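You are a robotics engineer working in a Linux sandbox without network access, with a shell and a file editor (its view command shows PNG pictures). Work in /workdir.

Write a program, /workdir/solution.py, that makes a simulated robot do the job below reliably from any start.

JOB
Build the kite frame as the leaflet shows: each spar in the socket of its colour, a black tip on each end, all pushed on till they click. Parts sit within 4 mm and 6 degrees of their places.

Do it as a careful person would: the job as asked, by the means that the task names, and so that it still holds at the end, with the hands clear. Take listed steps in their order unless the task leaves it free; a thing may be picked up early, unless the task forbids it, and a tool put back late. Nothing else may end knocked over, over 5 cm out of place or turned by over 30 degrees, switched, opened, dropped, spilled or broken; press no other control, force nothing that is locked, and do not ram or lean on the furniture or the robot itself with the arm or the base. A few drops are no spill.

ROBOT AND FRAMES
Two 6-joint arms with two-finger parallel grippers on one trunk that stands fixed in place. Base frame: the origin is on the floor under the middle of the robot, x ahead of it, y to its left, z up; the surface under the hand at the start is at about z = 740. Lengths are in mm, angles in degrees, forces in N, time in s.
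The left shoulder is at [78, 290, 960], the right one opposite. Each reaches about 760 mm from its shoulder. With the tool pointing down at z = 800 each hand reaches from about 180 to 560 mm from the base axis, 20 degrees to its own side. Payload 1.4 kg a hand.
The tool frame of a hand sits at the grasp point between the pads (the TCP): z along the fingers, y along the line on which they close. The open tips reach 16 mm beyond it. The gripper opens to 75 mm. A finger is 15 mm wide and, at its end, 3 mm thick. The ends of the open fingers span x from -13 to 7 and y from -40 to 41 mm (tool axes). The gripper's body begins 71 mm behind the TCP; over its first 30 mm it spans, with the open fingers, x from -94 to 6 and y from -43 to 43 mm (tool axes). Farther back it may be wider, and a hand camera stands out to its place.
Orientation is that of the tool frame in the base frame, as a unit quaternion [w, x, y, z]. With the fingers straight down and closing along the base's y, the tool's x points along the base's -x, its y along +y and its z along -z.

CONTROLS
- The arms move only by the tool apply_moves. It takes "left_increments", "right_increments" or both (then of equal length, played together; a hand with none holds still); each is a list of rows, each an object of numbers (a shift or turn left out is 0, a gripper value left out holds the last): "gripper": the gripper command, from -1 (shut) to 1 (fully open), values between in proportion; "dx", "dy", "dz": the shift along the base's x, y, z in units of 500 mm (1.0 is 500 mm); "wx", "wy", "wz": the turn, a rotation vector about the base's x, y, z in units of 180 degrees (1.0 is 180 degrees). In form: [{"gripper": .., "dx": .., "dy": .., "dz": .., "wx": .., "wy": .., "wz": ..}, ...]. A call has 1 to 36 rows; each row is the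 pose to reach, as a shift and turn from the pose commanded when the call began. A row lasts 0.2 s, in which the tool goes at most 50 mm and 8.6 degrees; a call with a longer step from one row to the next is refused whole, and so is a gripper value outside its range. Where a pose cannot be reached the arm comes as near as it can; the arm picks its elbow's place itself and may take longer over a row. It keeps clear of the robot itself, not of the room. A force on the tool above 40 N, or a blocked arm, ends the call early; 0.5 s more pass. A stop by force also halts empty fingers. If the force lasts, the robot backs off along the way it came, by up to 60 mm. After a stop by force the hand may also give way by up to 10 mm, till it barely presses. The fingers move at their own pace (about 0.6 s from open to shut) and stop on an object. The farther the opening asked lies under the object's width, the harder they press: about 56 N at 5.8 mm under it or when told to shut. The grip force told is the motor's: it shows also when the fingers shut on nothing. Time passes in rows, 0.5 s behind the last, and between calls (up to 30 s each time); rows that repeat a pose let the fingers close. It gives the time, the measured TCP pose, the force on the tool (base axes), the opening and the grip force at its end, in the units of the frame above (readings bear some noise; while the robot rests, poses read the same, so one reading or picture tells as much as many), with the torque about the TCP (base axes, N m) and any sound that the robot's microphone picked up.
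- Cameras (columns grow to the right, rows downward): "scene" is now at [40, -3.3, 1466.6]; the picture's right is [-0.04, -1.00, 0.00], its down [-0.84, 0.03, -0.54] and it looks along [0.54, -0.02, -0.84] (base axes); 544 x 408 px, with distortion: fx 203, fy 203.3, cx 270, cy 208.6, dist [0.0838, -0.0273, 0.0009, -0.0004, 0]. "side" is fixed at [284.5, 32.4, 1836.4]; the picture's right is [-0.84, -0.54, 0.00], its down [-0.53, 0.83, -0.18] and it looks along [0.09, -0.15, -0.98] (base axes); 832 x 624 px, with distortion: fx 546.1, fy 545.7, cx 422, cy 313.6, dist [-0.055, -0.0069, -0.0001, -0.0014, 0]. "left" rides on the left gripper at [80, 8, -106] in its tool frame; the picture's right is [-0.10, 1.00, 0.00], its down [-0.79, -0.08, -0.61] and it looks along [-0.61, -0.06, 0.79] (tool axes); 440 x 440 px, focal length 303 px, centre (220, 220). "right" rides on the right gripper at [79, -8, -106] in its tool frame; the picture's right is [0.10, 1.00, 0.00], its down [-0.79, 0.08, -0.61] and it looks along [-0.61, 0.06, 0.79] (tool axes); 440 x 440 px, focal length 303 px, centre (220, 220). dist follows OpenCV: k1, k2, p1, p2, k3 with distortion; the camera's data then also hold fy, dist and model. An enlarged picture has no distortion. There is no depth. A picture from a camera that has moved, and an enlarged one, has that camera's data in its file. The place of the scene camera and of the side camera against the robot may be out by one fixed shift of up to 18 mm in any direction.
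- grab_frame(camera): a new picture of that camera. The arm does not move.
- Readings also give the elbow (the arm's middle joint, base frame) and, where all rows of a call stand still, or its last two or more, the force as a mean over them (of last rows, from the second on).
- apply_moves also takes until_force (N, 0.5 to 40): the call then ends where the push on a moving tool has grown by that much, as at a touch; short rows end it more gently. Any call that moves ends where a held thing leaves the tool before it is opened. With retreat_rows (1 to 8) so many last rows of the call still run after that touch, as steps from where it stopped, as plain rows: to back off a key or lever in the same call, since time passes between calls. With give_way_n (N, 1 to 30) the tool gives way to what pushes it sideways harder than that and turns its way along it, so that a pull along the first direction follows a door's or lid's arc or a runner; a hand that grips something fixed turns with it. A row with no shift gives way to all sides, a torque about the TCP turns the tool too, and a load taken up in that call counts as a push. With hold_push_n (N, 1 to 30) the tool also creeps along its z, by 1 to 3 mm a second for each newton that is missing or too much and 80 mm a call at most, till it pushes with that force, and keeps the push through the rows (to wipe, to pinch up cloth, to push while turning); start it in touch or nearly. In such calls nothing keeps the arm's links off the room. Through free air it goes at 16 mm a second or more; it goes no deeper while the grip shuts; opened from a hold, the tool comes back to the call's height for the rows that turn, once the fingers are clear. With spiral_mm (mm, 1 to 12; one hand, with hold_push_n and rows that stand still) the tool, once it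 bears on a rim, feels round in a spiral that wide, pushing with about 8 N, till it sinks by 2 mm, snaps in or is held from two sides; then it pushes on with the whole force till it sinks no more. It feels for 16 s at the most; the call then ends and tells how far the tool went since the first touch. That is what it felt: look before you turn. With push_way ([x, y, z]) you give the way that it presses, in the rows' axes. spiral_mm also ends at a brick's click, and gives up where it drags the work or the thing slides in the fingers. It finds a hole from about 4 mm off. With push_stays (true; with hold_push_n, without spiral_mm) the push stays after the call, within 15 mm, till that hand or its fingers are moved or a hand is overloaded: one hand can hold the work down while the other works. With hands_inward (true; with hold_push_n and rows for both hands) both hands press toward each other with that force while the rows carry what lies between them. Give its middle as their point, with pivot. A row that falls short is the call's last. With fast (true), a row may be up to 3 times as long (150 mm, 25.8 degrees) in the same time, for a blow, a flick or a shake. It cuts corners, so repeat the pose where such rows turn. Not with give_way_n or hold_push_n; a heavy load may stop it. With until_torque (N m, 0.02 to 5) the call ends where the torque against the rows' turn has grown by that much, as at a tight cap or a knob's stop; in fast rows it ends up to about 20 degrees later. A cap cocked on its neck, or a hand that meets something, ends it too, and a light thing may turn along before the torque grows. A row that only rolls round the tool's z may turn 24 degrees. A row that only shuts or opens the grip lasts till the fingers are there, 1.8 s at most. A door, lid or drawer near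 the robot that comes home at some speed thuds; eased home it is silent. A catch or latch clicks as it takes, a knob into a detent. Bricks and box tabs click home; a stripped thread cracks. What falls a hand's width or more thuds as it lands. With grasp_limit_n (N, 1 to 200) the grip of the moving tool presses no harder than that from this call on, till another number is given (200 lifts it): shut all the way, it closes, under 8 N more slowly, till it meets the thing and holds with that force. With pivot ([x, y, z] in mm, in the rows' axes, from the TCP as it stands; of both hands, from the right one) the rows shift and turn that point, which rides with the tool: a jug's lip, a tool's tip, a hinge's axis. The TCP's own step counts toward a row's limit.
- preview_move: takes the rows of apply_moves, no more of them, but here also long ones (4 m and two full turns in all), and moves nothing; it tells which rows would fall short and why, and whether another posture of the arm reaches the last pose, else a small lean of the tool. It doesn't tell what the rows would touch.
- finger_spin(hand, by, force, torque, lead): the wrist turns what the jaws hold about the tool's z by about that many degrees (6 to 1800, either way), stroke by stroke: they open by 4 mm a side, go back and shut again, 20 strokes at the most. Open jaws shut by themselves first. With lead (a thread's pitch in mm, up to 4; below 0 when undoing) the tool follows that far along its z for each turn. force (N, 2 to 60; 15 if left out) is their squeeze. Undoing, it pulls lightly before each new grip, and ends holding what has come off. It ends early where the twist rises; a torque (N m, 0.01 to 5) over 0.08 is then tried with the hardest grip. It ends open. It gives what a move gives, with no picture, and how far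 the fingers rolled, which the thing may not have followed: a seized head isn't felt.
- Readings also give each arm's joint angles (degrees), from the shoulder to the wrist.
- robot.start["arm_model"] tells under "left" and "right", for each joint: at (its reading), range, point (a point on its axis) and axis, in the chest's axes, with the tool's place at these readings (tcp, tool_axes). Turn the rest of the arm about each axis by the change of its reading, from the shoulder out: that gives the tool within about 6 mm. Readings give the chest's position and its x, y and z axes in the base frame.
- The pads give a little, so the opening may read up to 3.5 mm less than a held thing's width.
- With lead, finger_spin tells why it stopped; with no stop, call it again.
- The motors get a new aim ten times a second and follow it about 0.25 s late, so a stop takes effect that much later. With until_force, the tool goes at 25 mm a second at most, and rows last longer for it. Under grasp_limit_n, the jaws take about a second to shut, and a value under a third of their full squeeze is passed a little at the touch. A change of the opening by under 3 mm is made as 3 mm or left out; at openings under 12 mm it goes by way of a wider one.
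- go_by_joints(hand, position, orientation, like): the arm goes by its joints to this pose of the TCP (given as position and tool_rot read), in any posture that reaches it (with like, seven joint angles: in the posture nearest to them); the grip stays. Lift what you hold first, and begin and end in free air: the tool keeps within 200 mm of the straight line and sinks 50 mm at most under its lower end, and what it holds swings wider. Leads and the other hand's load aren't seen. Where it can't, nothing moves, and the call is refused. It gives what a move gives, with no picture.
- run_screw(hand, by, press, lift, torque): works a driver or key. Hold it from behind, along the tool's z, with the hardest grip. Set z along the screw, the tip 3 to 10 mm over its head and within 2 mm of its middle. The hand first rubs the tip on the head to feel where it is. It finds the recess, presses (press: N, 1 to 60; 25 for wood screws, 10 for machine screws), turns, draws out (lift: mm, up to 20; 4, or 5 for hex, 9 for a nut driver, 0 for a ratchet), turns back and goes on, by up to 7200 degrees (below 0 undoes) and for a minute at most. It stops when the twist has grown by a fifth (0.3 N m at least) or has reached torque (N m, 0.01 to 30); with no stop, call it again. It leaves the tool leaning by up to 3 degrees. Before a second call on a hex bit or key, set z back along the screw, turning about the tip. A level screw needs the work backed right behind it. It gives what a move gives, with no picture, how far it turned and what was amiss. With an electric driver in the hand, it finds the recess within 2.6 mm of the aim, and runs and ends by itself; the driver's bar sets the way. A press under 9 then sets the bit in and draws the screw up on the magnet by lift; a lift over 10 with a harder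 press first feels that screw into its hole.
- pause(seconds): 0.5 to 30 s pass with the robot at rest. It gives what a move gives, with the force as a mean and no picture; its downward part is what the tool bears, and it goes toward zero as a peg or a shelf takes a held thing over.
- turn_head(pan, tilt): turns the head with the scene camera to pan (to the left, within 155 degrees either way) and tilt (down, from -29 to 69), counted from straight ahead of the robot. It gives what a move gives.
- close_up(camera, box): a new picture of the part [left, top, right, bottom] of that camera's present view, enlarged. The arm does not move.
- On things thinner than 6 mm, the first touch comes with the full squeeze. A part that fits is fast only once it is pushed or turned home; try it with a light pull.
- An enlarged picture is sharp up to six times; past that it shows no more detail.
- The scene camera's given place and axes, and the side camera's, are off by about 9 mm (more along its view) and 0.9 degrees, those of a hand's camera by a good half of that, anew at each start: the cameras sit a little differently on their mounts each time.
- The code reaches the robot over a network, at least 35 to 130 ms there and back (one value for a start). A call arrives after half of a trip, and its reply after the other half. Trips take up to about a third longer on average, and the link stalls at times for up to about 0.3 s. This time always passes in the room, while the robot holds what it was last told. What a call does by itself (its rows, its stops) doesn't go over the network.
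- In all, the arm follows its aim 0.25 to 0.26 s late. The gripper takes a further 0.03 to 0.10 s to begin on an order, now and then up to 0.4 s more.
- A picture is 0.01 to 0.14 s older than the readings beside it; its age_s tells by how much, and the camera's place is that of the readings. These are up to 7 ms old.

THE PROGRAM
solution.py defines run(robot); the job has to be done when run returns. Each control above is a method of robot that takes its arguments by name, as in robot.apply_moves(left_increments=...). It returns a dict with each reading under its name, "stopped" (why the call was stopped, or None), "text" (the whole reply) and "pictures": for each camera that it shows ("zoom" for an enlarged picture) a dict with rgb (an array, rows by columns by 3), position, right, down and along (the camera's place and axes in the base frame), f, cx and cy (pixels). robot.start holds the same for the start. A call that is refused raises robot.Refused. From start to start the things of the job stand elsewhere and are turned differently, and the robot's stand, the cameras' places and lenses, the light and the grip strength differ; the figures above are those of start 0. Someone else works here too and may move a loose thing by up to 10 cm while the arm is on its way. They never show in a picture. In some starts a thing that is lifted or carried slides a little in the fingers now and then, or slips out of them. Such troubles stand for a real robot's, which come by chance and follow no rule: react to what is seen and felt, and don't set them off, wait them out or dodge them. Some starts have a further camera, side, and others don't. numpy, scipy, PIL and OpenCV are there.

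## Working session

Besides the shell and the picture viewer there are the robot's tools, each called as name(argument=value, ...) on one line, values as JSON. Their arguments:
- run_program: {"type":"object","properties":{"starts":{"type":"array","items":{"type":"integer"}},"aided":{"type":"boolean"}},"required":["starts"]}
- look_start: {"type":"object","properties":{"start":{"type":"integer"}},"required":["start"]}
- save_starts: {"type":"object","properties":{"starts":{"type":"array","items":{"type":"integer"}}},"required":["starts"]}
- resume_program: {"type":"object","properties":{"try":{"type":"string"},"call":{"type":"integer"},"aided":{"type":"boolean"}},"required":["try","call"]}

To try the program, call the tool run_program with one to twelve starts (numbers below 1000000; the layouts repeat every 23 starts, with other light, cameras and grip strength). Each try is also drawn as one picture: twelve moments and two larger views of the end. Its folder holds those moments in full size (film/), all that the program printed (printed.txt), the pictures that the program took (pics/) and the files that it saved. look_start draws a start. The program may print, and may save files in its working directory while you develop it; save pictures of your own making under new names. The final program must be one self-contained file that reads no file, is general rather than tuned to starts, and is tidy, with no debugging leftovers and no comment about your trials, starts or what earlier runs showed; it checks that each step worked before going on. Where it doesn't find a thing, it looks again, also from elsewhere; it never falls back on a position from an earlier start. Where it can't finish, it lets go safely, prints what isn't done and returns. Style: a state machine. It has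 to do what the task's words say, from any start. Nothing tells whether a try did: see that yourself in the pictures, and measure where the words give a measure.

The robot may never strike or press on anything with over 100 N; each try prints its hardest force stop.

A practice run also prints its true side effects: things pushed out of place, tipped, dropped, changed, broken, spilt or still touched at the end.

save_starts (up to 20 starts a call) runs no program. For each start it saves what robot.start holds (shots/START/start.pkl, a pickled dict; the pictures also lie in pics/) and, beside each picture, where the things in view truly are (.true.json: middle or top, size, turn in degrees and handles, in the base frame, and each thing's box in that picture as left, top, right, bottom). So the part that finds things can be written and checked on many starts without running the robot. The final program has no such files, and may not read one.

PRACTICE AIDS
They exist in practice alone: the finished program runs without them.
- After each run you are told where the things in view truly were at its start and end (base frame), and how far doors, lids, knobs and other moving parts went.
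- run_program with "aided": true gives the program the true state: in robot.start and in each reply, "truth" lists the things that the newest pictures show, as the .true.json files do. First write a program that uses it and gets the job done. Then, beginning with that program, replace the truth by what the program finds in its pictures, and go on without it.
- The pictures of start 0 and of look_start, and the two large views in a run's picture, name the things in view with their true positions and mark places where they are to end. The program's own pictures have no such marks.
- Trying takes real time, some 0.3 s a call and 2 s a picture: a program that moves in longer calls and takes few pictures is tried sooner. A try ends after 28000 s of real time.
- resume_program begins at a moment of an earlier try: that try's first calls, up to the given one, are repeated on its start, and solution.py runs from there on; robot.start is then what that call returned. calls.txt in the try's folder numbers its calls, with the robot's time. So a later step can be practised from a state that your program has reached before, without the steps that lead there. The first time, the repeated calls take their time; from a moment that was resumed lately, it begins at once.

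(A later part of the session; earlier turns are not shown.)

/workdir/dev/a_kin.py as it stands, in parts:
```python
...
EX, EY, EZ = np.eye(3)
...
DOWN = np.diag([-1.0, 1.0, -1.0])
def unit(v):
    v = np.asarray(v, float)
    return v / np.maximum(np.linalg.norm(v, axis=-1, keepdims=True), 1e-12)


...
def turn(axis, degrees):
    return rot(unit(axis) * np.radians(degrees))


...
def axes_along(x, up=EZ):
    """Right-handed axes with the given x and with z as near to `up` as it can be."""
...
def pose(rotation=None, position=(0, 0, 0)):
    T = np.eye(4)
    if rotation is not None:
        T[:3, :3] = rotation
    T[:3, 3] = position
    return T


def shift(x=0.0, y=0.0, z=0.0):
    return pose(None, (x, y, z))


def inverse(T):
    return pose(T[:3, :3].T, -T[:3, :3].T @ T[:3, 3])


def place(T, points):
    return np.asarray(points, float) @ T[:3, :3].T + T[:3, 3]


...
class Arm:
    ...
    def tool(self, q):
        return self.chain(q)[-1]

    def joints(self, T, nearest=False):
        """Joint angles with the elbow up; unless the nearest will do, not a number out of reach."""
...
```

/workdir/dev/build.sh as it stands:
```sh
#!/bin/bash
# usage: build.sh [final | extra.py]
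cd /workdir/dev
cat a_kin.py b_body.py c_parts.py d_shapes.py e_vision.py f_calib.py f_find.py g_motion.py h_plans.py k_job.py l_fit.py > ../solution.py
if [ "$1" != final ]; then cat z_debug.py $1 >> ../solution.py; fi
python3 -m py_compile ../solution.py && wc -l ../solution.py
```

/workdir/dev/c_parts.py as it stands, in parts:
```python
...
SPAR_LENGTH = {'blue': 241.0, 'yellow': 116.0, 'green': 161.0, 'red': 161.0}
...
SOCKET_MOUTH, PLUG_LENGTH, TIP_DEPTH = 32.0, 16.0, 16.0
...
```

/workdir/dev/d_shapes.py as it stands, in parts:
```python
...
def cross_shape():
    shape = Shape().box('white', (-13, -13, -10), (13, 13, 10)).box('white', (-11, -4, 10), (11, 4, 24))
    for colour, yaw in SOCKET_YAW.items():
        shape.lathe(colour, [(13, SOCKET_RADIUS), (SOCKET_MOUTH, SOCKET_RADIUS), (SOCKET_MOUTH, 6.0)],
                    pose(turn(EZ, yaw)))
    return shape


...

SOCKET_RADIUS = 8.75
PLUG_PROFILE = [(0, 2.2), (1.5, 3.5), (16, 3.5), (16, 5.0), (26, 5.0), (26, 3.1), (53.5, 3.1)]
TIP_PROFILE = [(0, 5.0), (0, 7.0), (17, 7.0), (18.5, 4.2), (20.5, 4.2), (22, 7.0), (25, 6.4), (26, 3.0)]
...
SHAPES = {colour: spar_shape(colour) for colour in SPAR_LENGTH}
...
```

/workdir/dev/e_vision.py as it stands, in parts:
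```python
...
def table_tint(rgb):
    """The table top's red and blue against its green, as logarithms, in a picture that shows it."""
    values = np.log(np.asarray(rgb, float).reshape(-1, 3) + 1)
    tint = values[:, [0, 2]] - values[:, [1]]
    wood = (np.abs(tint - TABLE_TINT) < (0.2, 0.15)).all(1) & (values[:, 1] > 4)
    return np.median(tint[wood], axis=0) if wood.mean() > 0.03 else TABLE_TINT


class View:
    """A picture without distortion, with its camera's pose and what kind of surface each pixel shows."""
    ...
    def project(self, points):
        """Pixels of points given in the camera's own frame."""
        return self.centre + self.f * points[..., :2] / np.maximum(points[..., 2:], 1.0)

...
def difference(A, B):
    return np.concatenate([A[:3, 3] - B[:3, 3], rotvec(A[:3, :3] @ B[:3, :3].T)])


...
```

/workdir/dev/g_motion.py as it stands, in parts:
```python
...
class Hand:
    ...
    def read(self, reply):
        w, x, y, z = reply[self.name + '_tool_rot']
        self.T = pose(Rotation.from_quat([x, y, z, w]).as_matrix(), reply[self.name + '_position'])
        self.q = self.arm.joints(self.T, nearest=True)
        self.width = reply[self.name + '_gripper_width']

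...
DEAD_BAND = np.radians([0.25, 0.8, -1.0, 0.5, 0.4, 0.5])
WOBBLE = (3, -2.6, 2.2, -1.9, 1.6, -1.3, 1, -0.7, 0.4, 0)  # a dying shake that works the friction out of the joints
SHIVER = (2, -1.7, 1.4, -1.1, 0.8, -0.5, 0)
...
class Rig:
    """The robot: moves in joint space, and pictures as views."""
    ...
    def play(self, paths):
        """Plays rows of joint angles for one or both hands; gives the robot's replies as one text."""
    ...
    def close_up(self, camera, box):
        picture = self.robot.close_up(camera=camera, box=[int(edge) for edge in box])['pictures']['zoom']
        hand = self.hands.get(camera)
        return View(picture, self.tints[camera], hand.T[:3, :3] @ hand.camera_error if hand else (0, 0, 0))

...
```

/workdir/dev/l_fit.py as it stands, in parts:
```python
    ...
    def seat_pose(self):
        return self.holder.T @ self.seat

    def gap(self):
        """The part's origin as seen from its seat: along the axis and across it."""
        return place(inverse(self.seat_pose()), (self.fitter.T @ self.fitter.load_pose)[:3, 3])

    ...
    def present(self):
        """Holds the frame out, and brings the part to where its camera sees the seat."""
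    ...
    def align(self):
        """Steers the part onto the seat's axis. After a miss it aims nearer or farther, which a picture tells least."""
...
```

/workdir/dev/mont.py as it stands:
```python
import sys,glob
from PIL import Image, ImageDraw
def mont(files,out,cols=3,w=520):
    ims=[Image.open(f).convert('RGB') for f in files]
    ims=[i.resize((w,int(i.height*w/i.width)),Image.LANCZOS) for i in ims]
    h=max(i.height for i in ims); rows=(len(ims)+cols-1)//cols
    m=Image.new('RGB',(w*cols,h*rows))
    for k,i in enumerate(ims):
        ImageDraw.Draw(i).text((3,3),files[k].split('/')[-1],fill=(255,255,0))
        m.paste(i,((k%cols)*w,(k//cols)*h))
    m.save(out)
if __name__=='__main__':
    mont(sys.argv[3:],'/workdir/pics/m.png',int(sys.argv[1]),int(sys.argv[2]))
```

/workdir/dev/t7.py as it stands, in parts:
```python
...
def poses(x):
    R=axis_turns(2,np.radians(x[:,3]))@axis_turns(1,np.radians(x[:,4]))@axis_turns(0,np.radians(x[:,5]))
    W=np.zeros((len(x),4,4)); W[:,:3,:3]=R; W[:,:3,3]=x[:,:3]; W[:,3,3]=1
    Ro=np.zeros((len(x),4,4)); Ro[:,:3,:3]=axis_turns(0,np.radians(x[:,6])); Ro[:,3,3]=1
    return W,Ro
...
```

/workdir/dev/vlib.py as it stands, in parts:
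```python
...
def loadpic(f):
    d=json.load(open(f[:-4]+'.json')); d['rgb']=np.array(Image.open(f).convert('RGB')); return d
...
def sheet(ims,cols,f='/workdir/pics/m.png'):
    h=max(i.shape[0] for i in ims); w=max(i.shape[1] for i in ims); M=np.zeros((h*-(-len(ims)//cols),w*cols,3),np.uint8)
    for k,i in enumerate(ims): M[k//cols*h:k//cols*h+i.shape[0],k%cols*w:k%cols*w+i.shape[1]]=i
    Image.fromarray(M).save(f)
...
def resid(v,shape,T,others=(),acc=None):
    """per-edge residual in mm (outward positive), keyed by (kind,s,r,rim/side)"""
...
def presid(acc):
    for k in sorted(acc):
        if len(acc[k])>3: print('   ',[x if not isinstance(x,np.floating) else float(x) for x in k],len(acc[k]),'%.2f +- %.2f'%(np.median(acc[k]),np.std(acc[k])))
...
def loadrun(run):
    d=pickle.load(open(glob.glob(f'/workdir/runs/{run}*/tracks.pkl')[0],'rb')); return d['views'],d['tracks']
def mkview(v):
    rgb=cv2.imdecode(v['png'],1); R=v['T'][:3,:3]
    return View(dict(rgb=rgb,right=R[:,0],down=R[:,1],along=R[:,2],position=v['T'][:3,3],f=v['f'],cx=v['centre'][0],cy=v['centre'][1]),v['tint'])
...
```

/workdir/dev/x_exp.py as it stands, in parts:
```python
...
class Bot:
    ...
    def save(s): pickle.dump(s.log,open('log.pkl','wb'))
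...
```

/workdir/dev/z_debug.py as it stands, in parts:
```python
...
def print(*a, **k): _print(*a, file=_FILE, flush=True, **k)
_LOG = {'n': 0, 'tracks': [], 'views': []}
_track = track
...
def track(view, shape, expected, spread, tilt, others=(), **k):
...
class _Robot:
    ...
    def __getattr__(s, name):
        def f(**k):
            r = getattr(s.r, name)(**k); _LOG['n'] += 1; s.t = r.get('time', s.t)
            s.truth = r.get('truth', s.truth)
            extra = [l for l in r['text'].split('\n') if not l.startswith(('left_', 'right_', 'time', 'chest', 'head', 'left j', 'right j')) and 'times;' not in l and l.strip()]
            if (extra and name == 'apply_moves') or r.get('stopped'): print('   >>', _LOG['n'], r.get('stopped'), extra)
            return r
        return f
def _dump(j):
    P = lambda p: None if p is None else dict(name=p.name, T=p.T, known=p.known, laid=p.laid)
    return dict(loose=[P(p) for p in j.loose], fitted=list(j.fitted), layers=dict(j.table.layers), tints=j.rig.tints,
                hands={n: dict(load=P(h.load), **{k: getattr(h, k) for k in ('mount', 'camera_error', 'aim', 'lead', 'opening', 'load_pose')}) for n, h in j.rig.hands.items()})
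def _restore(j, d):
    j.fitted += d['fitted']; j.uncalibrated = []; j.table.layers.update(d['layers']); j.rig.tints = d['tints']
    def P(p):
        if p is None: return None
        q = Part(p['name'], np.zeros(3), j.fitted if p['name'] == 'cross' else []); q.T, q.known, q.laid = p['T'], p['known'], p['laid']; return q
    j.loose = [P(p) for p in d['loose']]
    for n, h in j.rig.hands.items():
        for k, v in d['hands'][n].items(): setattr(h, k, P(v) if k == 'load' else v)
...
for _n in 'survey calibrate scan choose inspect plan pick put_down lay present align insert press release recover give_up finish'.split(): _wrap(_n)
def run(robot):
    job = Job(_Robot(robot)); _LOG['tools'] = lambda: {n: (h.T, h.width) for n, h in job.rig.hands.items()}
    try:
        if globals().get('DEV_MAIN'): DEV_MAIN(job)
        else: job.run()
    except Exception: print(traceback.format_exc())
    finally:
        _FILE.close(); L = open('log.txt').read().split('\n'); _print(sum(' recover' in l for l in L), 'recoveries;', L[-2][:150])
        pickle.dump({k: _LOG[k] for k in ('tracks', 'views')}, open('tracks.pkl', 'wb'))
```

View /workdir/runs/019_start0/film.png

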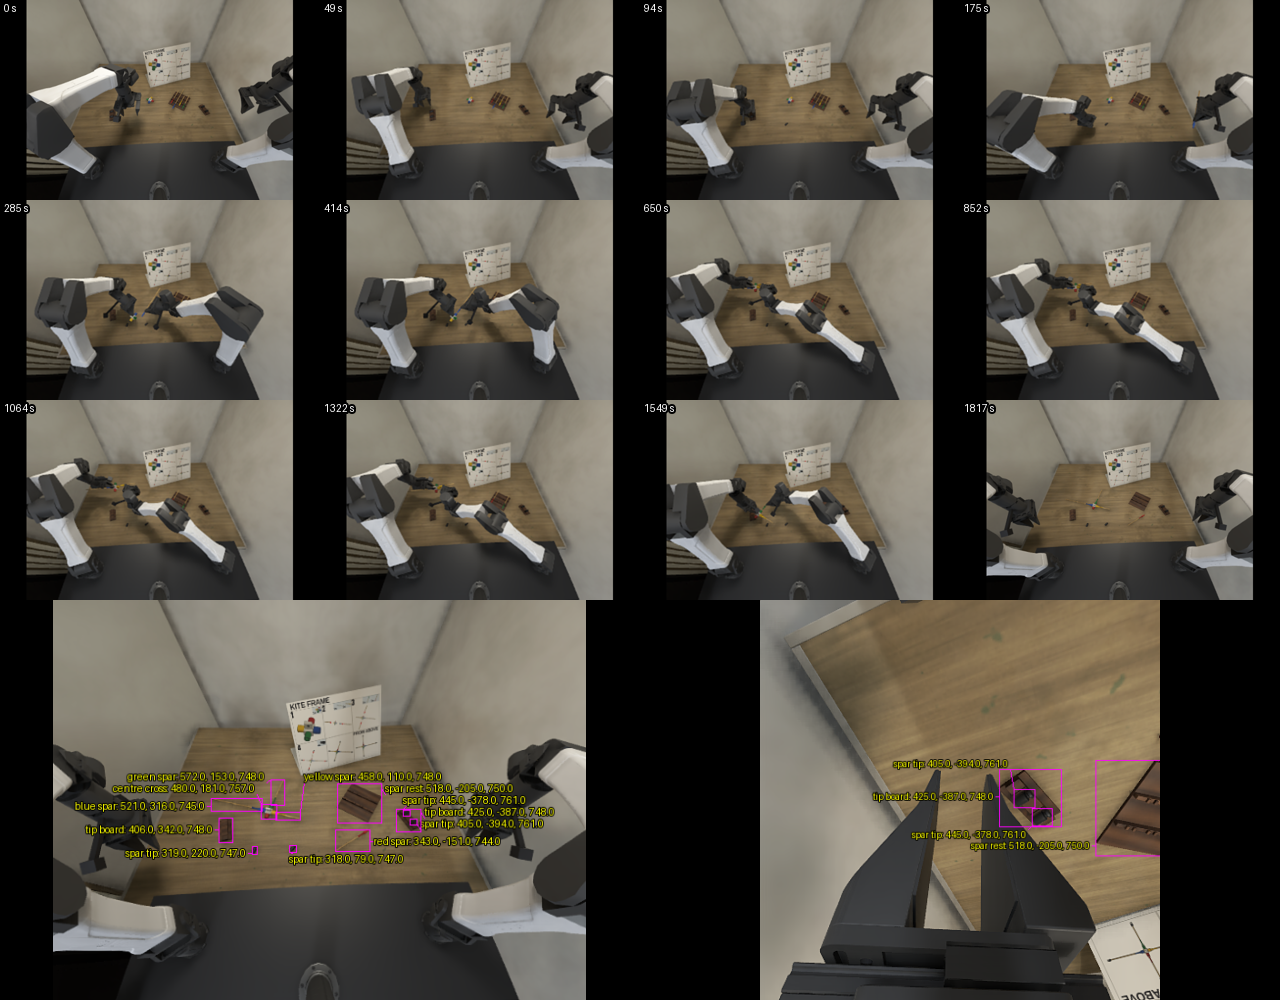

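```bash
cd /workdir/dev; python3 - <<'E'
s=open('z_debug.py').read()
s=s.replace("and 'times;' not in l and l.strip()]","and 'times;' not in l and 'stops so far' not in l and l.strip()]")
s=s.replace("_LOG = {'n': 0, 'tracks': [], 'views': []}","_LOG = {'n': 0, 'tracks': [], 'views': [], 'moves': []}")
s=s.replace("for k in ('tracks', 'views')}","for k in ('tracks', 'views', 'moves')}")
s=s.replace("def _dump(j):",'''_play = Rig.play
def _logged_play(self, paths, *a, **k):
    rec = dict(call=_LOG['n'], state=_LOG.get('state'), rows={h.name: np.array(r) for h, r in paths.items()}, before={n: (h.aim, h.q) for n, h in self.hands.items()}); _LOG['moves'].append(rec)
    try: return _play(self, paths, *a, **k)
    finally: rec['after'] = {n: (h.aim, h.q, h.width) for n, h in self.hands.items()}
Rig.play = _logged_play
def _dump(j):''')
s=s.replace("def _restore(j, d):\n","def _restore(j, d):\n    if isinstance(d, str): d = pickle.load(open(__import__('glob').glob('/workdir/runs/' + d)[0], 'rb'))\n")
open('z_debug.py','w').write(s)
E
cat > e7.py <<'E'
def DEV_MAIN(j):
    _restore(j,'019*/job_153_present.pkl'); rig=j.rig; h=j.fitter; _LOG['state']='x'
    L=j.holder
    def prev(hand,Ts):
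        r=rig.robot.preview_move(**{hand.name+'_increments':[dict(zip(('dx','dy','dz','wx','wy','wz'),(difference(T,hand.arm.tool(hand.aim))/np.repeat([500,np.pi],3)).tolist())) for T in Ts]})
        return r['text'][:330]
    for y,yaw,pitch,z in ((-100,0,0,750),(-100,0,0,770),(-100,0,-30,750),(-200,0,0,750),(0,45,0,750)):
        print('prev',y,yaw,pitch,z,prev(h,[pose(turn(EZ,yaw)@DOWN@turn(EY,pitch),(x,y,z)) for x in range(400,180,-10)]))
    j.present(); j.align()
    print('aligned',j.gap())
    way=j.seat_pose()[:3,0]
    def step(d): return h.arm.joints(shift(*(way*d))@h.arm.tool(h.aim))
    def go(d,pat,n=1):
        a0=h.aim; T=h.arm.tool(a0); rows=[]
        for i in range(n):
            a=h.arm.joints(shift(*(way*d*(i+1)/n))@T); rows+=[a+s*DEAD_BAND for s in pat]
        rig.play({h:rows}); return j.gap()
    def lag(): return np.round(np.degrees(h.aim-h.q)*100).astype(int)
    print('out wobble',go(30,WOBBLE),lag())
    print('wobble',go(0,WOBBLE),lag())
    for d in (-12,12): print('shiver',d,go(d,SHIVER,4),lag())
    print('wobble',go(0,WOBBLE),lag())
    for d in (-6,-6,12): print('wobble',d,go(d,WOBBLE),lag())
    for d in (-20,20): print('plain',d,np.round(np.degrees(step(d)-h.aim)*100).astype(int),go(d,(0,),5),lag())
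    print('wobble',go(0,WOBBLE),lag())
    for k in (1.0,0.7):
      for d in (-6,-6,12):
        a=step(d); c=np.sign(a-h.aim)*np.abs(DEAD_BAND)*k
        rig.play({h:[a+c]*2}); print('comp',k,d,j.gap(),lag()); rig.play({h:[a+s*DEAD_BAND for s in WOBBLE]}); print('   wobble',j.gap(),lag())
    for pat in ((2.5,-2.5),(2,-2),(3,-3)):
      for d in (-12,12): print('const',pat,d,go(d,pat,5),lag(), go(0,(pat[0]*.8,-pat[0]*.6,pat[0]*.4,0)),lag())
E
./build.sh e7.py
```

```text
1654 ../solution.py
```

resume_program(try="019_start0", call=153)

```text
start 0: the program crashed; ended at 273 s after 0 calls; force stops 0; side effects: kf cross is still touched; kf tail is still touched; picture: runs/020_start0/film.png
truly, at the start (base frame, mm): centre cross middle [531.0, 52.0, 757.0], turned 156.0 degrees; yellow spar middle [510.0, -218.0, 759.0], turned -123.0 degrees; spar tip middle [385.0, 340.0, 761.0], turned 12.0 degrees; blue spar middle [536.0, -194.0, 759.0], turned -123.0 degrees; spar tip middle [405.0, -394.0, 761.0], turned 22.0 degrees; red spar middle [554.0, -166.0, 759.0], turned -123.0 degrees; spar tip middle [428.0, 350.0, 761.0], turned 12.0 degrees; green spar middle [499.0, -252.0, 759.0], turned -123.0 degrees; spar tip middle [445.0, -378.0, 761.0], turned 22.0 degrees; tip board middle [406.0, 344.0, 748.0], turned -77.0 degrees; tip board middle [425.0, -387.0, 748.0], turned -68.0 degrees
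truly, at the end (base frame, mm): centre cross middle [332.0, 361.0, 855.0], turned 44.0 degrees; yellow spar middle [510.0, -219.0, 759.0], turned -123.0 degrees; spar tip middle [319.0, 220.0, 747.0], turned -105.0 degrees; blue spar middle [300.0, -118.0, 789.0], turned -32.0 degrees; spar tip middle [405.0, -394.0, 761.0], turned 22.0 degrees; red spar middle [554.0, -166.0, 759.0], turned -123.0 degrees; spar tip middle [318.0, 79.0, 747.0], turned -136.0 degrees; green spar middle [498.0, -252.0, 759.0], turned -123.0 degrees; spar tip middle [445.0, -378.0, 761.0], turned 22.0 degrees; tip board middle [406.0, 342.0, 748.0], turned -77.0 degrees; spar rest middle [519.0, -204.0, 750.0], turned -123.0 degrees; tip board middle [425.0, -387.0, 748.0], turned -68.0 degrees
Traceback (most recent call last):
  File "solution.py", line 1616, in run
    job = Job(_Robot(robot)); _LOG['tools'] = lambda: {n: (h.T, h.width) for n, h in job.rig.hands.items()}
  File "solution.py", line 1082, in __init__
    self.rig, self.table = Rig(robot), TableMap()
                           ~~~^^^^^^^
  File "solution.py", line 859, in __init__
    self.hands = {name: Hand(name, robot.start) for name in SIDE}
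                        ~~~~^^^^^^^^^^^^^^^^^^^
  File "solution.py", line 728, in __init__
    self.mount = inverse(self.T) @ View(start['pictures'][name], TABLE_TINT).T
                                        ~~~~~~~~~~~~~~~~~^^^^^^
KeyError: 'left'
```

```bash
cd /workdir; cat runs/$(ls runs | tail -1)/log.txt | cut -c1-400
```

```text
(no output)
```

```bash
cd /workdir/dev; cp ../shots/0/start.pkl ../runs/019_start0/start.pkl; python3 - <<'E'
s=open('z_debug.py').read()
s=s.replace("def run(robot):\n","""def run(robot):
    if 'left' not in robot.start.get('pictures', {}):
        old = pickle.load(open(__import__('glob').glob('/workdir/runs/' + FROM.split('/')[0] + '/start.pkl')[0], 'rb'))
        robot.start = {**old, **robot.start, 'pictures': old['pictures']}
    pickle.dump(dict(robot.start), open('start.pkl', 'wb'))
""")
s=s.replace("        if globals().get('DEV_MAIN'): DEV_MAIN(job)","        if globals().get('FROM'): _restore(job, FROM); _LOG['n'] = int(FROM.split('job_')[1].split('_')[0])\n        if globals().get('DEV_MAIN'): DEV_MAIN(job)")
open('z_debug.py','w').write(s)
s=open('e7.py').read()
s=s.replace("_restore(j,'019*/job_153_present.pkl'); ","")
open('e7.py','w').write("FROM='019*/job_153_present.pkl'\n"+s)
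E
./build.sh e7.py
```

```text
1660 ../solution.py
```

resume_program(try="019_start0", call=153)

```text
start 0: the program ran to its end; ended at 379 s after 51 calls; force stops 0; side effects: kf cross is still touched; kf tail is still touched; picture: runs/021_start0/film.png
truly, at the start (base frame, mm): centre cross middle [531.0, 52.0, 757.0], turned 156.0 degrees; yellow spar middle [510.0, -218.0, 759.0], turned -123.0 degrees; spar tip middle [385.0, 340.0, 761.0], turned 12.0 degrees; blue spar middle [536.0, -194.0, 759.0], turned -123.0 degrees; spar tip middle [405.0, -394.0, 761.0], turned 22.0 degrees; red spar middle [554.0, -166.0, 759.0], turned -123.0 degrees; spar tip middle [428.0, 350.0, 761.0], turned 12.0 degrees; green spar middle [499.0, -252.0, 759.0], turned -123.0 degrees; spar tip middle [445.0, -378.0, 761.0], turned 22.0 degrees; tip board middle [406.0, 344.0, 748.0], turned -77.0 degrees; tip board middle [425.0, -387.0, 748.0], turned -68.0 degrees
truly, at the end (base frame, mm): centre cross middle [339.0, 161.0, 849.0], turned -37.0 degrees; yellow spar middle [510.0, -219.0, 759.0], turned -123.0 degrees; spar tip middle [319.0, 220.0, 747.0], turned -105.0 degrees; blue spar middle [461.0, 14.0, 912.0], turned -51.0 degrees; spar tip middle [405.0, -394.0, 761.0], turned 22.0 degrees; red spar middle [554.0, -166.0, 759.0], turned -123.0 degrees; spar tip middle [318.0, 79.0, 747.0], turned -136.0 degrees; green spar middle [498.0, -252.0, 759.0], turned -123.0 degrees; spar tip middle [445.0, -378.0, 761.0], turned 22.0 degrees; tip board middle [406.0, 342.0, 748.0], turned -77.0 degrees; spar rest middle [519.0, -204.0, 750.0], turned -123.0 degrees
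0 recoveries; const (3, -3) 12 [ 46.6 -58.2 -11.2] [ -15 -113   72  -84  -27  -23] [ 46.1 -61.3 -10. ] [-20 -50   3 -20 -19 -14]
```

```bash
cd /workdir; cat runs/$(ls runs | tail -1)/log.txt | cut -c1-400
```

```text
prev -100 0 0 750 right hand would fall short: row 16, 17, 18, 19, 20, 21, 22 (row 16: the arm would meet the robot's body; short by 5.0 mm and 0.0 degrees; no clear posture reaches the last pose from here; it does with the tool turned by [-11.0, 11.0, 0.0] degrees about the base axes)
prev -100 0 0 770 every row is in reach
prev -100 0 -30 750 right hand would fall short: row 10, 11, 12, 13, 14, 15, 16, 17, 18, 19, 20, 21, 22 (row 10: the arm would meet the robot's body; short by 5.0 mm and 0.0 degrees; no clear posture reaches the last pose from here)
prev -200 0 0 750 right hand would fall short: row 16, 17, 18, 19, 20, 21, 22 (row 16: the arm would meet the robot's body; short by 5.0 mm and 0.0 degrees; no clear posture reaches the last pose from here; it does with the tool turned by [-11.0, 11.0, 0.0] degrees about the base axes)
prev 0 45 0 750 right hand would fall short: row 19, 20, 21, 22 (row 19: the arm would meet the robot's body; short by 9.0 mm and 0.0 degrees; no clear posture reaches the last pose from here; it does with the tool turned by [-11.0, 11.0, 0.0] degrees about the base axes)
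[158 t=0] present   
      v0 blue 0.84 d [0.2 1.1 4.1] a 1.9
      v1 cross 0.90 d [-0.1 -0.5 -1.5] a 1.8
      v2 blue 0.76 d [-1.3 -0.3 -1.5] a 1.5
      v2 cross 0.87 d [-0.5 15.4 11. ] a 3.4
[164 t=290] align   
      v3 blue 0.88 d [ 0.7  0.2 -0.6] a 0.5
      v3 cross 0.90 d [ 1.  -2.9 -0.2] a 1.4
      v4 blue 0.88 d [ 0.1  0.4 -0.3] a 0.5
      v4 cross 0.91 d [-0.   0.   0.2] a 0.9
      v5 blue 0.87 d [-0.3 -0.4  0.1] a 0.4
      v5 cross 0.90 d [-0.2  0.1 -0.2] a 0.1
aligned [ 7.  -0.4 -1. ]
out wobble [35.9  0.4 -0.7] [ -7 -30 -10   5  -5  -4]
wobble [36.8 -0.2 -0.9] [  3 -13 -18 -15  -8  -4]
shiver -12 [24.7 -0.1 -0.9] [  2 -13 -31  13  -6   4]
shiver 12 [37.3  1.  -0. ] [  4 -36  22 -18  -5   6]
wobble [36.  -0.1 -2.4] [  4 -26 -14 -33   4   0]
wobble -6 [31.2  0.1 -0.6] [  4 -13 -10 -18 -15   0]
wobble -6 [24.7  0.9  0.5] [ -3 -30  21 -21 -10   1]
wobble 12 [35.2 -0.7 -0.4] [ -7 -16  -5 -32  17   3]
plain -20 [ 258  -12  174 -217  209  161] [17.7  0.  -0.1] [ 19 -22  37 -70  28  49]
plain 20 [-258   12 -174  217 -209 -161] [34.9  0.3 -1.5] [-24 -10 -59  41 -52 -25]
wobble [36.4  0.1 -1.3] [ 10 -32  11 -45  20   9]
comp 1.0 -6 [29.5 -0.3 -3.5] [  27 -102   65  -79   32   46]
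   wobble [31.1 -0.   0.9] [  5 -12  29 -55   7  30]
comp 1.0 -6 [24.4 -1.  -3. ] [ 40 -91  56 -74  53  32]
   wobble [24.6 -0.2 -0.7] [  3 -10 -15 -21  -7  -4]
comp 1.0 12 [38.3  0.5  1.7] [-12  65 -98  89 -33  -9]
   wobble [36.3 -0.3 -0.5] [  1  -9 -11 -25  -4   5]
comp 0.7 -6 [29.8 -0.7 -0.8] [ 14 -61  54 -65  26  51]
   wobble [30.2 -0.6  0.3] [  0  -4 -16  -6   6  -6]
comp 0.7 -6 [25.2 -0.9  0. ] [  31  -54   78 -105   43   48]
   wobble [24.1 -0.2 -0.6] [  5 -22   0 -20  19   9]
comp 0.7 12 [35.6 -0.  -1. ] [-15  30 -92  49 -12 -42]
   wobble [35.4 -0.4 -0.9] [ -6 -12 -26   2   1   6]
const (2.5, -2.5) -12 [24.6 -5.6 -6.7] [ -20 -135   64  -67  -41  -13] [24.6 -8.8 -2. ] [-27 -59  12  -1 -19  -9]
const (2.5, -2.5) 12 [ 38.  -17.2  -5.4] [ -35 -103   49  -70  -46  -39] [ 39.4 -19.   -5. ] [-14 -69  13 -38 -24 -14]
const (2, -2) -12 [ 28.8 -25.5  -5.6] [-32 -92  41 -57 -66 -52] [ 29.9 -27.6  -4.9] [-12 -55  16 -40 -28   2]
const (2, -2) 12 [ 42.4 -35.3  -6.1] [-18 -79  45 -78 -16 -33] [ 43.6 -36.1  -7. ] [ -2 -61 -15   8 -13  -7]
const (3, -3) -12 [ 31.2 -46.5 -10.6] [ -34 -100   -5    2  -54  -32] [ 33.3 -49.   -7.8] [-12 -43  -3 -27 -26 -25]
const (3, -3) 12 [ 46.6 -58.2 -11.2] [ -15 -113   72  -84  -27  -23] [ 46.1 -61.3 -10. ] [-20 -50   3 -20 -19 -14]
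```

```bash
cd /workdir/dev; cat > e8.py <<'E'
def DEV_MAIN(j):
    rig=j.rig; _LOG['state']='x'; W=rig.fixed['side']; out=[]
    th=rig.robot.start['truth']; th=th if isinstance(th,list) else th
    pickle.dump(th,open('truth.pkl','wb'))
    for p in ((478,-197,759),(540,-238,759),(445,-135,759),(630,-255,759),(495,-128,759),(440,-214,759),(531,52,755),(425,-386,761),(560,-290,759),(615,-205,759)):
        c=W.project(place(inverse(W.T),np.array(p,float)))
        for k in range(2): rig.close_up('side',[c[0]-64,c[1]-48,c[0]+64,c[1]+48])
E
./build.sh e8.py
```

```text
1635 ../solution.py
```

run_program(starts=[0], aided=true)

```text
start 0: the program crashed; ended at 3 s after 20 calls; force stops 0; side effects: none; picture: runs/022_start0/film.png
truly, at the start (base frame, mm): centre cross middle [531.0, 52.0, 757.0], turned 156.0 degrees; yellow spar middle [510.0, -218.0, 759.0], turned -123.0 degrees; spar tip middle [385.0, 340.0, 761.0], turned 12.0 degrees; blue spar middle [536.0, -194.0, 759.0], turned -123.0 degrees; spar tip middle [405.0, -394.0, 761.0], turned 22.0 degrees; red spar middle [554.0, -166.0, 759.0], turned -123.0 degrees; spar tip middle [428.0, 350.0, 761.0], turned 12.0 degrees; green spar middle [499.0, -252.0, 759.0], turned -123.0 degrees; spar tip middle [445.0, -378.0, 761.0], turned 22.0 degrees; tip board middle [406.0, 344.0, 748.0], turned -77.0 degrees; tip board middle [425.0, -387.0, 748.0], turned -68.0 degrees
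truly, at the end (base frame, mm): centre cross middle [531.0, 52.0, 757.0], turned 156.0 degrees; yellow spar middle [510.0, -218.0, 759.0], turned -123.0 degrees; spar tip middle [385.0, 340.0, 761.0], turned 12.0 degrees; blue spar middle [536.0, -194.0, 759.0], turned -123.0 degrees; spar tip middle [405.0, -394.0, 761.0], turned 22.0 degrees; red spar middle [554.0, -166.0, 759.0], turned -123.0 degrees; spar tip middle [428.0, 350.0, 761.0], turned 12.0 degrees; green spar middle [499.0, -252.0, 759.0], turned -123.0 degrees; spar tip middle [445.0, -378.0, 761.0], turned 22.0 degrees; tip board middle [406.0, 344.0, 748.0], turned -77.0 degrees; tip board middle [425.0, -387.0, 748.0], turned -68.0 degrees
Traceback (most recent call last):
  File "solution.py", line 1627, in run
    _FILE.close(); L = open('log.txt').read().split('\n'); _print(sum(' recover' in l for l in L), 'recoveries;', L[-2][:150])
                                                                                                                  ~^^^^
IndexError: list index out of range
```

```bash
cd /workdir; R=runs/$(ls runs | tail -1); cat $R/log.txt | cut -c1-400; ls $R/pics | head -30 | tr '\n' ' '; python3 dev/mont.py 2 620 $R/pics/00[26]_zoom.png $R/pics/01[46]_zoom.png
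```

```text
000_left.json 000_left.png 000_right.json 000_right.png 000_scene.json 000_scene.png 000_side.json 000_side.png 001_zoom.json 001_zoom.png 002_zoom.json 002_zoom.png 003_zoom.json 003_zoom.png 004_zoom.json 004_zoom.png 005_zoom.json 005_zoom.png 006_zoom.json 006_zoom.png 007_zoom.json 007_zoom.png 008_zoom.json 008_zoom.png 009_zoom.json 009_zoom.png 010_zoom.json 010_zoom.png 011_zoom.json 011_zoom.png 
```

View /workdir/pics/m.png

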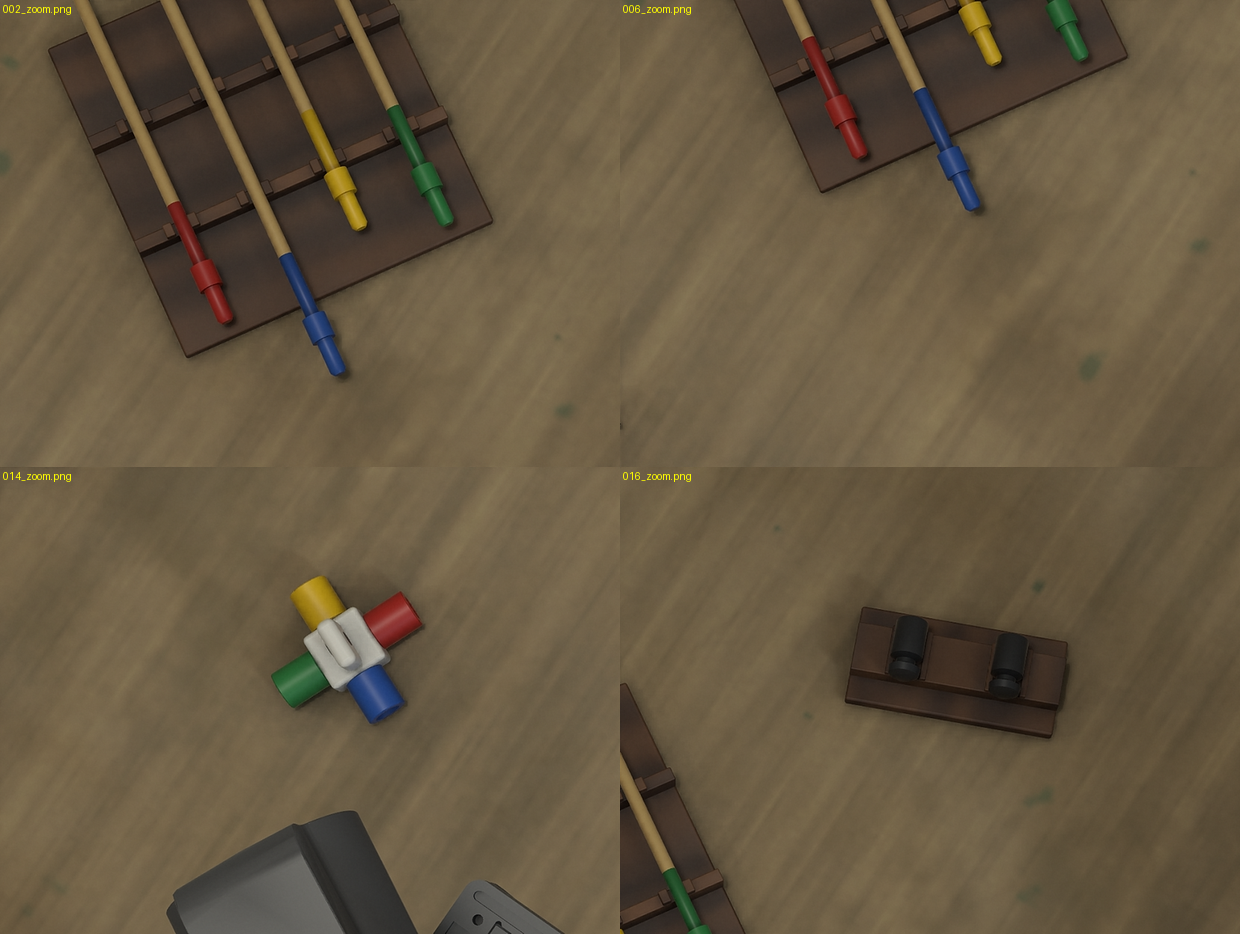

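```bash
cd /workdir/dev; sed -i 's/L\[-2\]\[:150\])/L[-2:][0][:150])/' z_debug.py; cat > t14.py <<'E'
exec(open('/workdir/dev/vlib.py').read())
R='/workdir/runs/022_start0/pics/'
tint=table_tint(loadpic(R+'000_side.png')['rgb'])
def V(n):
    a,b=loadpic(R+'%03d_zoom.png'%n),loadpic(R+'%03d_zoom.png'%(n+1)); a['rgb']=(a['rgb'].astype(float)+b['rgb'])/2; return View(a,tint)
def onplane(v,p,z):
    e=v.T[:3,3]; return e+(p-e)*(z-e[2])/(p[2]-e[2])
def rect(v,T,xs,ys):
    P=place(inverse(v.T)@T,np.dstack([*np.meshgrid(xs,ys),np.zeros((len(ys),len(xs)))])); return cv2.remap(v.rgb,v.project(P).astype(np.float32),None,cv2.INTER_CUBIC)
truth={'yellow':(510,-218),'blue':(536,-194),'red':(554,-166),'green':(499,-252)}
ims=[];v=V(1);poses={}
for c,xy in truth.items():
    T=pose(turn(EZ,-33),(*xy,759))@shift(-SPAR_LENGTH[c]/2)
    f=track(v,SHAPES[c],T,30,6); a=onplane(v,f.T[:3,3],759); b=onplane(v,place(f.T,[90,0,0]),759)
    T=pose(axes_along(b-a),a); poses[c]=T; print(c,f.support,a,'depth ratio',np.linalg.norm(f.T[:3,3]-v.T[:3,3])/np.linalg.norm(a-v.T[:3,3]))
    ims.append(rect(v,T,np.arange(-4,60,.05),np.arange(-7,7,.05)))
    ve=V({'yellow':3,'blue':7,'red':19,'green':17}[c]); L=SPAR_LENGTH[c]
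    ims.append(rect(ve,T,np.arange(-54,10,.05)+L,np.arange(-7,7,.05))[70:210])
im=np.vstack(ims); im=((im.clip(0,255)/255)**.6*255).astype(np.uint8)
for x in range(80,1280,100): im[::9,x]=(255,255,255)
Image.fromarray(im[:840+420]).save('/workdir/pics/m.png')
E
python3 t14.py
```

```text
yellow 0.9294870276200143 [ 463.54 -212.    759.  ] depth ratio 0.973914340467458
blue 0.9287208405551531 [ 437.64 -154.63  759.  ] depth ratio 0.9907239248492616
red 0.9153531727037931 [ 489.04 -147.66  759.  ] depth ratio 0.9804055042772535
green 0.9249105648118623 [ 433.78 -233.31  759.  ] depth ratio 0.9790322170757741
```

View /workdir/pics/m.png

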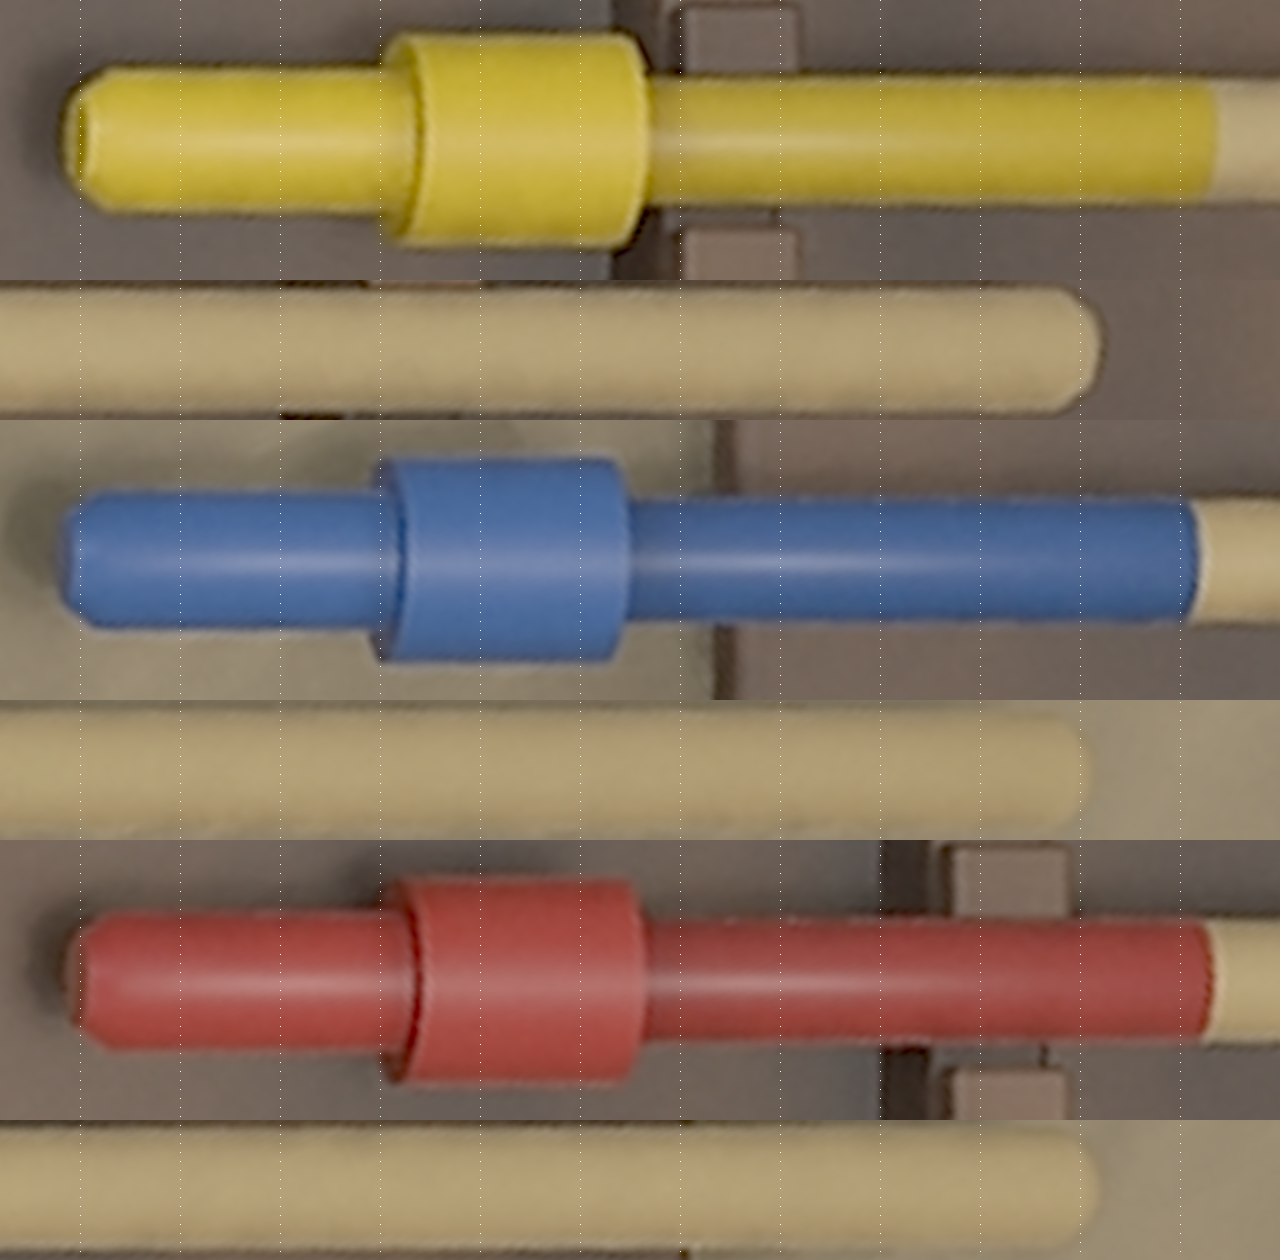

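```bash
cd /workdir/dev; sed -n '1,9p' t14.py > t15.py; cat >> t15.py <<'E'
v=V(13); T=pose(turn(EZ,156),(531,52,750)); f=track(v,SHAPES['cross'],T,40,6); a=onplane(v,f.T[:3,3],750)
print(f.support,'depth ratio',np.linalg.norm(f.T[:3,3]-v.T[:3,3])/np.linalg.norm(a-v.T[:3,3]))
T=pose(axes_along(f.T[:3,0]*[1,1,0]),a); presid(resid(v,SHAPES['cross'],T))
c=rect(v,T,np.arange(-36,36,.1),np.arange(-36,36,.1))
for x in range(10,720,50): c[::7,x]=255; c[x,::7]=255
v=V(15); ims=[]
for xy in ((405,-394),(445,-378)):
    T=pose(turn(EZ,112),(*xy,761))@shift(-13); T[:3,3]+=(-3,-22,0); f=track(v,SHAPES['tip'],T,18,8); a=onplane(v,f.T[:3,3],761)
    print(f.support,'depth ratio',np.linalg.norm(f.T[:3,3]-v.T[:3,3])/np.linalg.norm(a-v.T[:3,3]))
    T=pose(axes_along(f.T[:3,0]*[1,1,0]),a); t=rect(v,T,np.arange(-3,30,.05),np.arange(-9,9,.05))*2.2
    for x in range(60,660,100): t[::7,x]=255
    ims.append(t); print(unit(place(inverse(T),v.T[:3,3])))
im=np.hstack([c,np.vstack(ims)]); im=((im.clip(0,255)/255)**.6*255).astype(np.uint8)
Image.fromarray(im).save('/workdir/pics/m.png')
E
python3 t15.py
```

```text
0.9190981038411459 depth ratio 1.0150333396559716
    ['blue', 'rim', 13.0, 8.8, True] 17 -0.05 +- 0.22
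    ['blue', 'rim', 32.0, 6.0, False] 13 -0.39 +- 0.84
    ['blue', 'rim', 32.0, 6.0, True] 6 -0.11 +- 0.05
    ['blue', 'rim', 32.0, 8.8, False] 11 -0.05 +- 0.41
    ['blue', 'rim', 32.0, 8.8, True] 18 -0.61 +- 0.30
    ['blue', 'side', 8, 9.0, True] 4 -0.52 +- 0.02
    ['blue', 'side', 16, 9.0, True] 10 -0.41 +- 0.05
    ['blue', 'side', 24, 9.0, True] 10 -0.38 +- 0.02
    ['green', 'rim', 32.0, 8.8, True] 17 -0.27 +- 0.21
    ['green', 'side', 16, 9.0, True] 10 -0.26 +- 0.06
    ['green', 'side', 24, 9.0, True] 10 -0.27 +- 0.14
    ['red', 'rim', 13.0, 8.8, True] 16 0.13 +- 0.25
    ['red', 'rim', 32.0, 6.0, False] 6 -0.85 +- 0.02
    ['red', 'rim', 32.0, 6.0, True] 17 -0.25 +- 0.33
    ['red', 'rim', 32.0, 8.8, False] 5 -0.60 +- 0.41
    ['red', 'rim', 32.0, 8.8, True] 22 -0.37 +- 0.30
    ['red', 'side', 8, 9.0, True] 4 -0.30 +- 0.03
    ['red', 'side', 16, 9.0, True] 10 -0.26 +- 0.02
    ['red', 'side', 24, 9.0, True] 10 -0.27 +- 0.05
    ['yellow', 'rim', 32.0, 8.8, True] 18 -0.34 +- 0.15
    ['yellow', 'side', 16, 8.5, True] 5 -0.12 +- 0.03
    ['yellow', 'side', 16, 9.0, True] 5 -0.29 +- 0.01
    ['yellow', 'side', 24, 8.5, True] 5 -0.30 +- 0.03
    ['yellow', 'side', 24, 9.0, True] 5 -0.36 +- 0.09
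0.8268409528230366 depth ratio 1.00228254716099
[ 0.41 -0.04  0.91]
0.8559473116103917 depth ratio 1.0024173937498517
[ 0.41 -0.02  0.91]
```

View /workdir/pics/m.png

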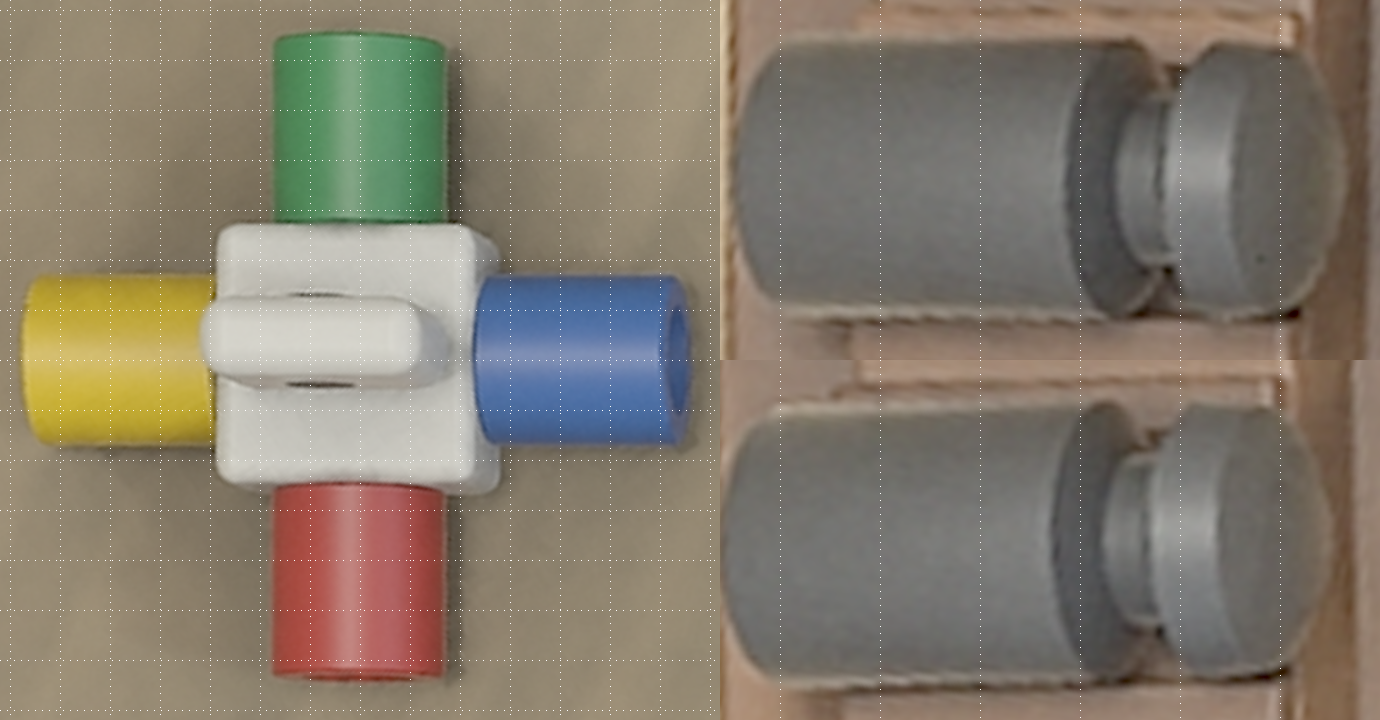

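```bash
cd /workdir/dev; python3 - <<'E'
s=open('d_shapes.py').read()
s=s.replace("SOCKET_RADIUS = 8.75","SOCKET_RADIUS = 8.5").replace("(SOCKET_MOUTH, 6.0)]","(SOCKET_MOUTH, 5.4)]")
s=s.replace("PLUG_PROFILE = [(0, 2.2), (1.5, 3.5), (16, 3.5), (16, 5.0), (26, 5.0), (26, 3.1), (53.5, 3.1)]","PLUG_PROFILE = [(0, 2.1), (1.5, 3.4), (16, 3.4), (16, 5.0), (27, 5.0), (27, 3.1), (56, 3.1)]")
open('d_shapes.py','w').write(s)
exec(open('vlib.py').read())
V,TR=loadrun('019'); ims=[]
for n in (3,6,13,2):
    v=mkview(V[n]); t=max([t for t in TR if t['view']==n],key=lambda t:t['support']); C=inverse(v.T)
    e=place(inverse(t['T']),v.T[:3,3]); T=t['T']@pose(turn(EX,np.degrees(np.arctan2(-e[1],e[2])))); e=place(inverse(T),v.T[:3,3]); print(n,e,v.f/np.linalg.norm(e))
    P=place(C@T,np.dstack([*np.meshgrid(np.arange(-6,30,.06),np.arange(-9,9,.06)),np.zeros((300,600))])); px=v.project(P).astype(np.float32)
    r=cv2.remap(v.rgb,px,None,cv2.INTER_CUBIC); r=((r.clip(0,160)/160)**.7*255).astype(np.uint8)
    for x in range(0,31,5): r[::7,min(599,int((x+6)/.06))]=255
    ims.append(r)
sheet(ims,2)
E
```

```text
3 [ 17.27   0.   151.86] 7.921310056309272
6 [ 17.1    0.   152.59] 7.884810983970429
13 [ 17.27   0.   133.49] 9.334202635780406
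2 [ 19.8    0.   211.99] 4.435999235344168
```

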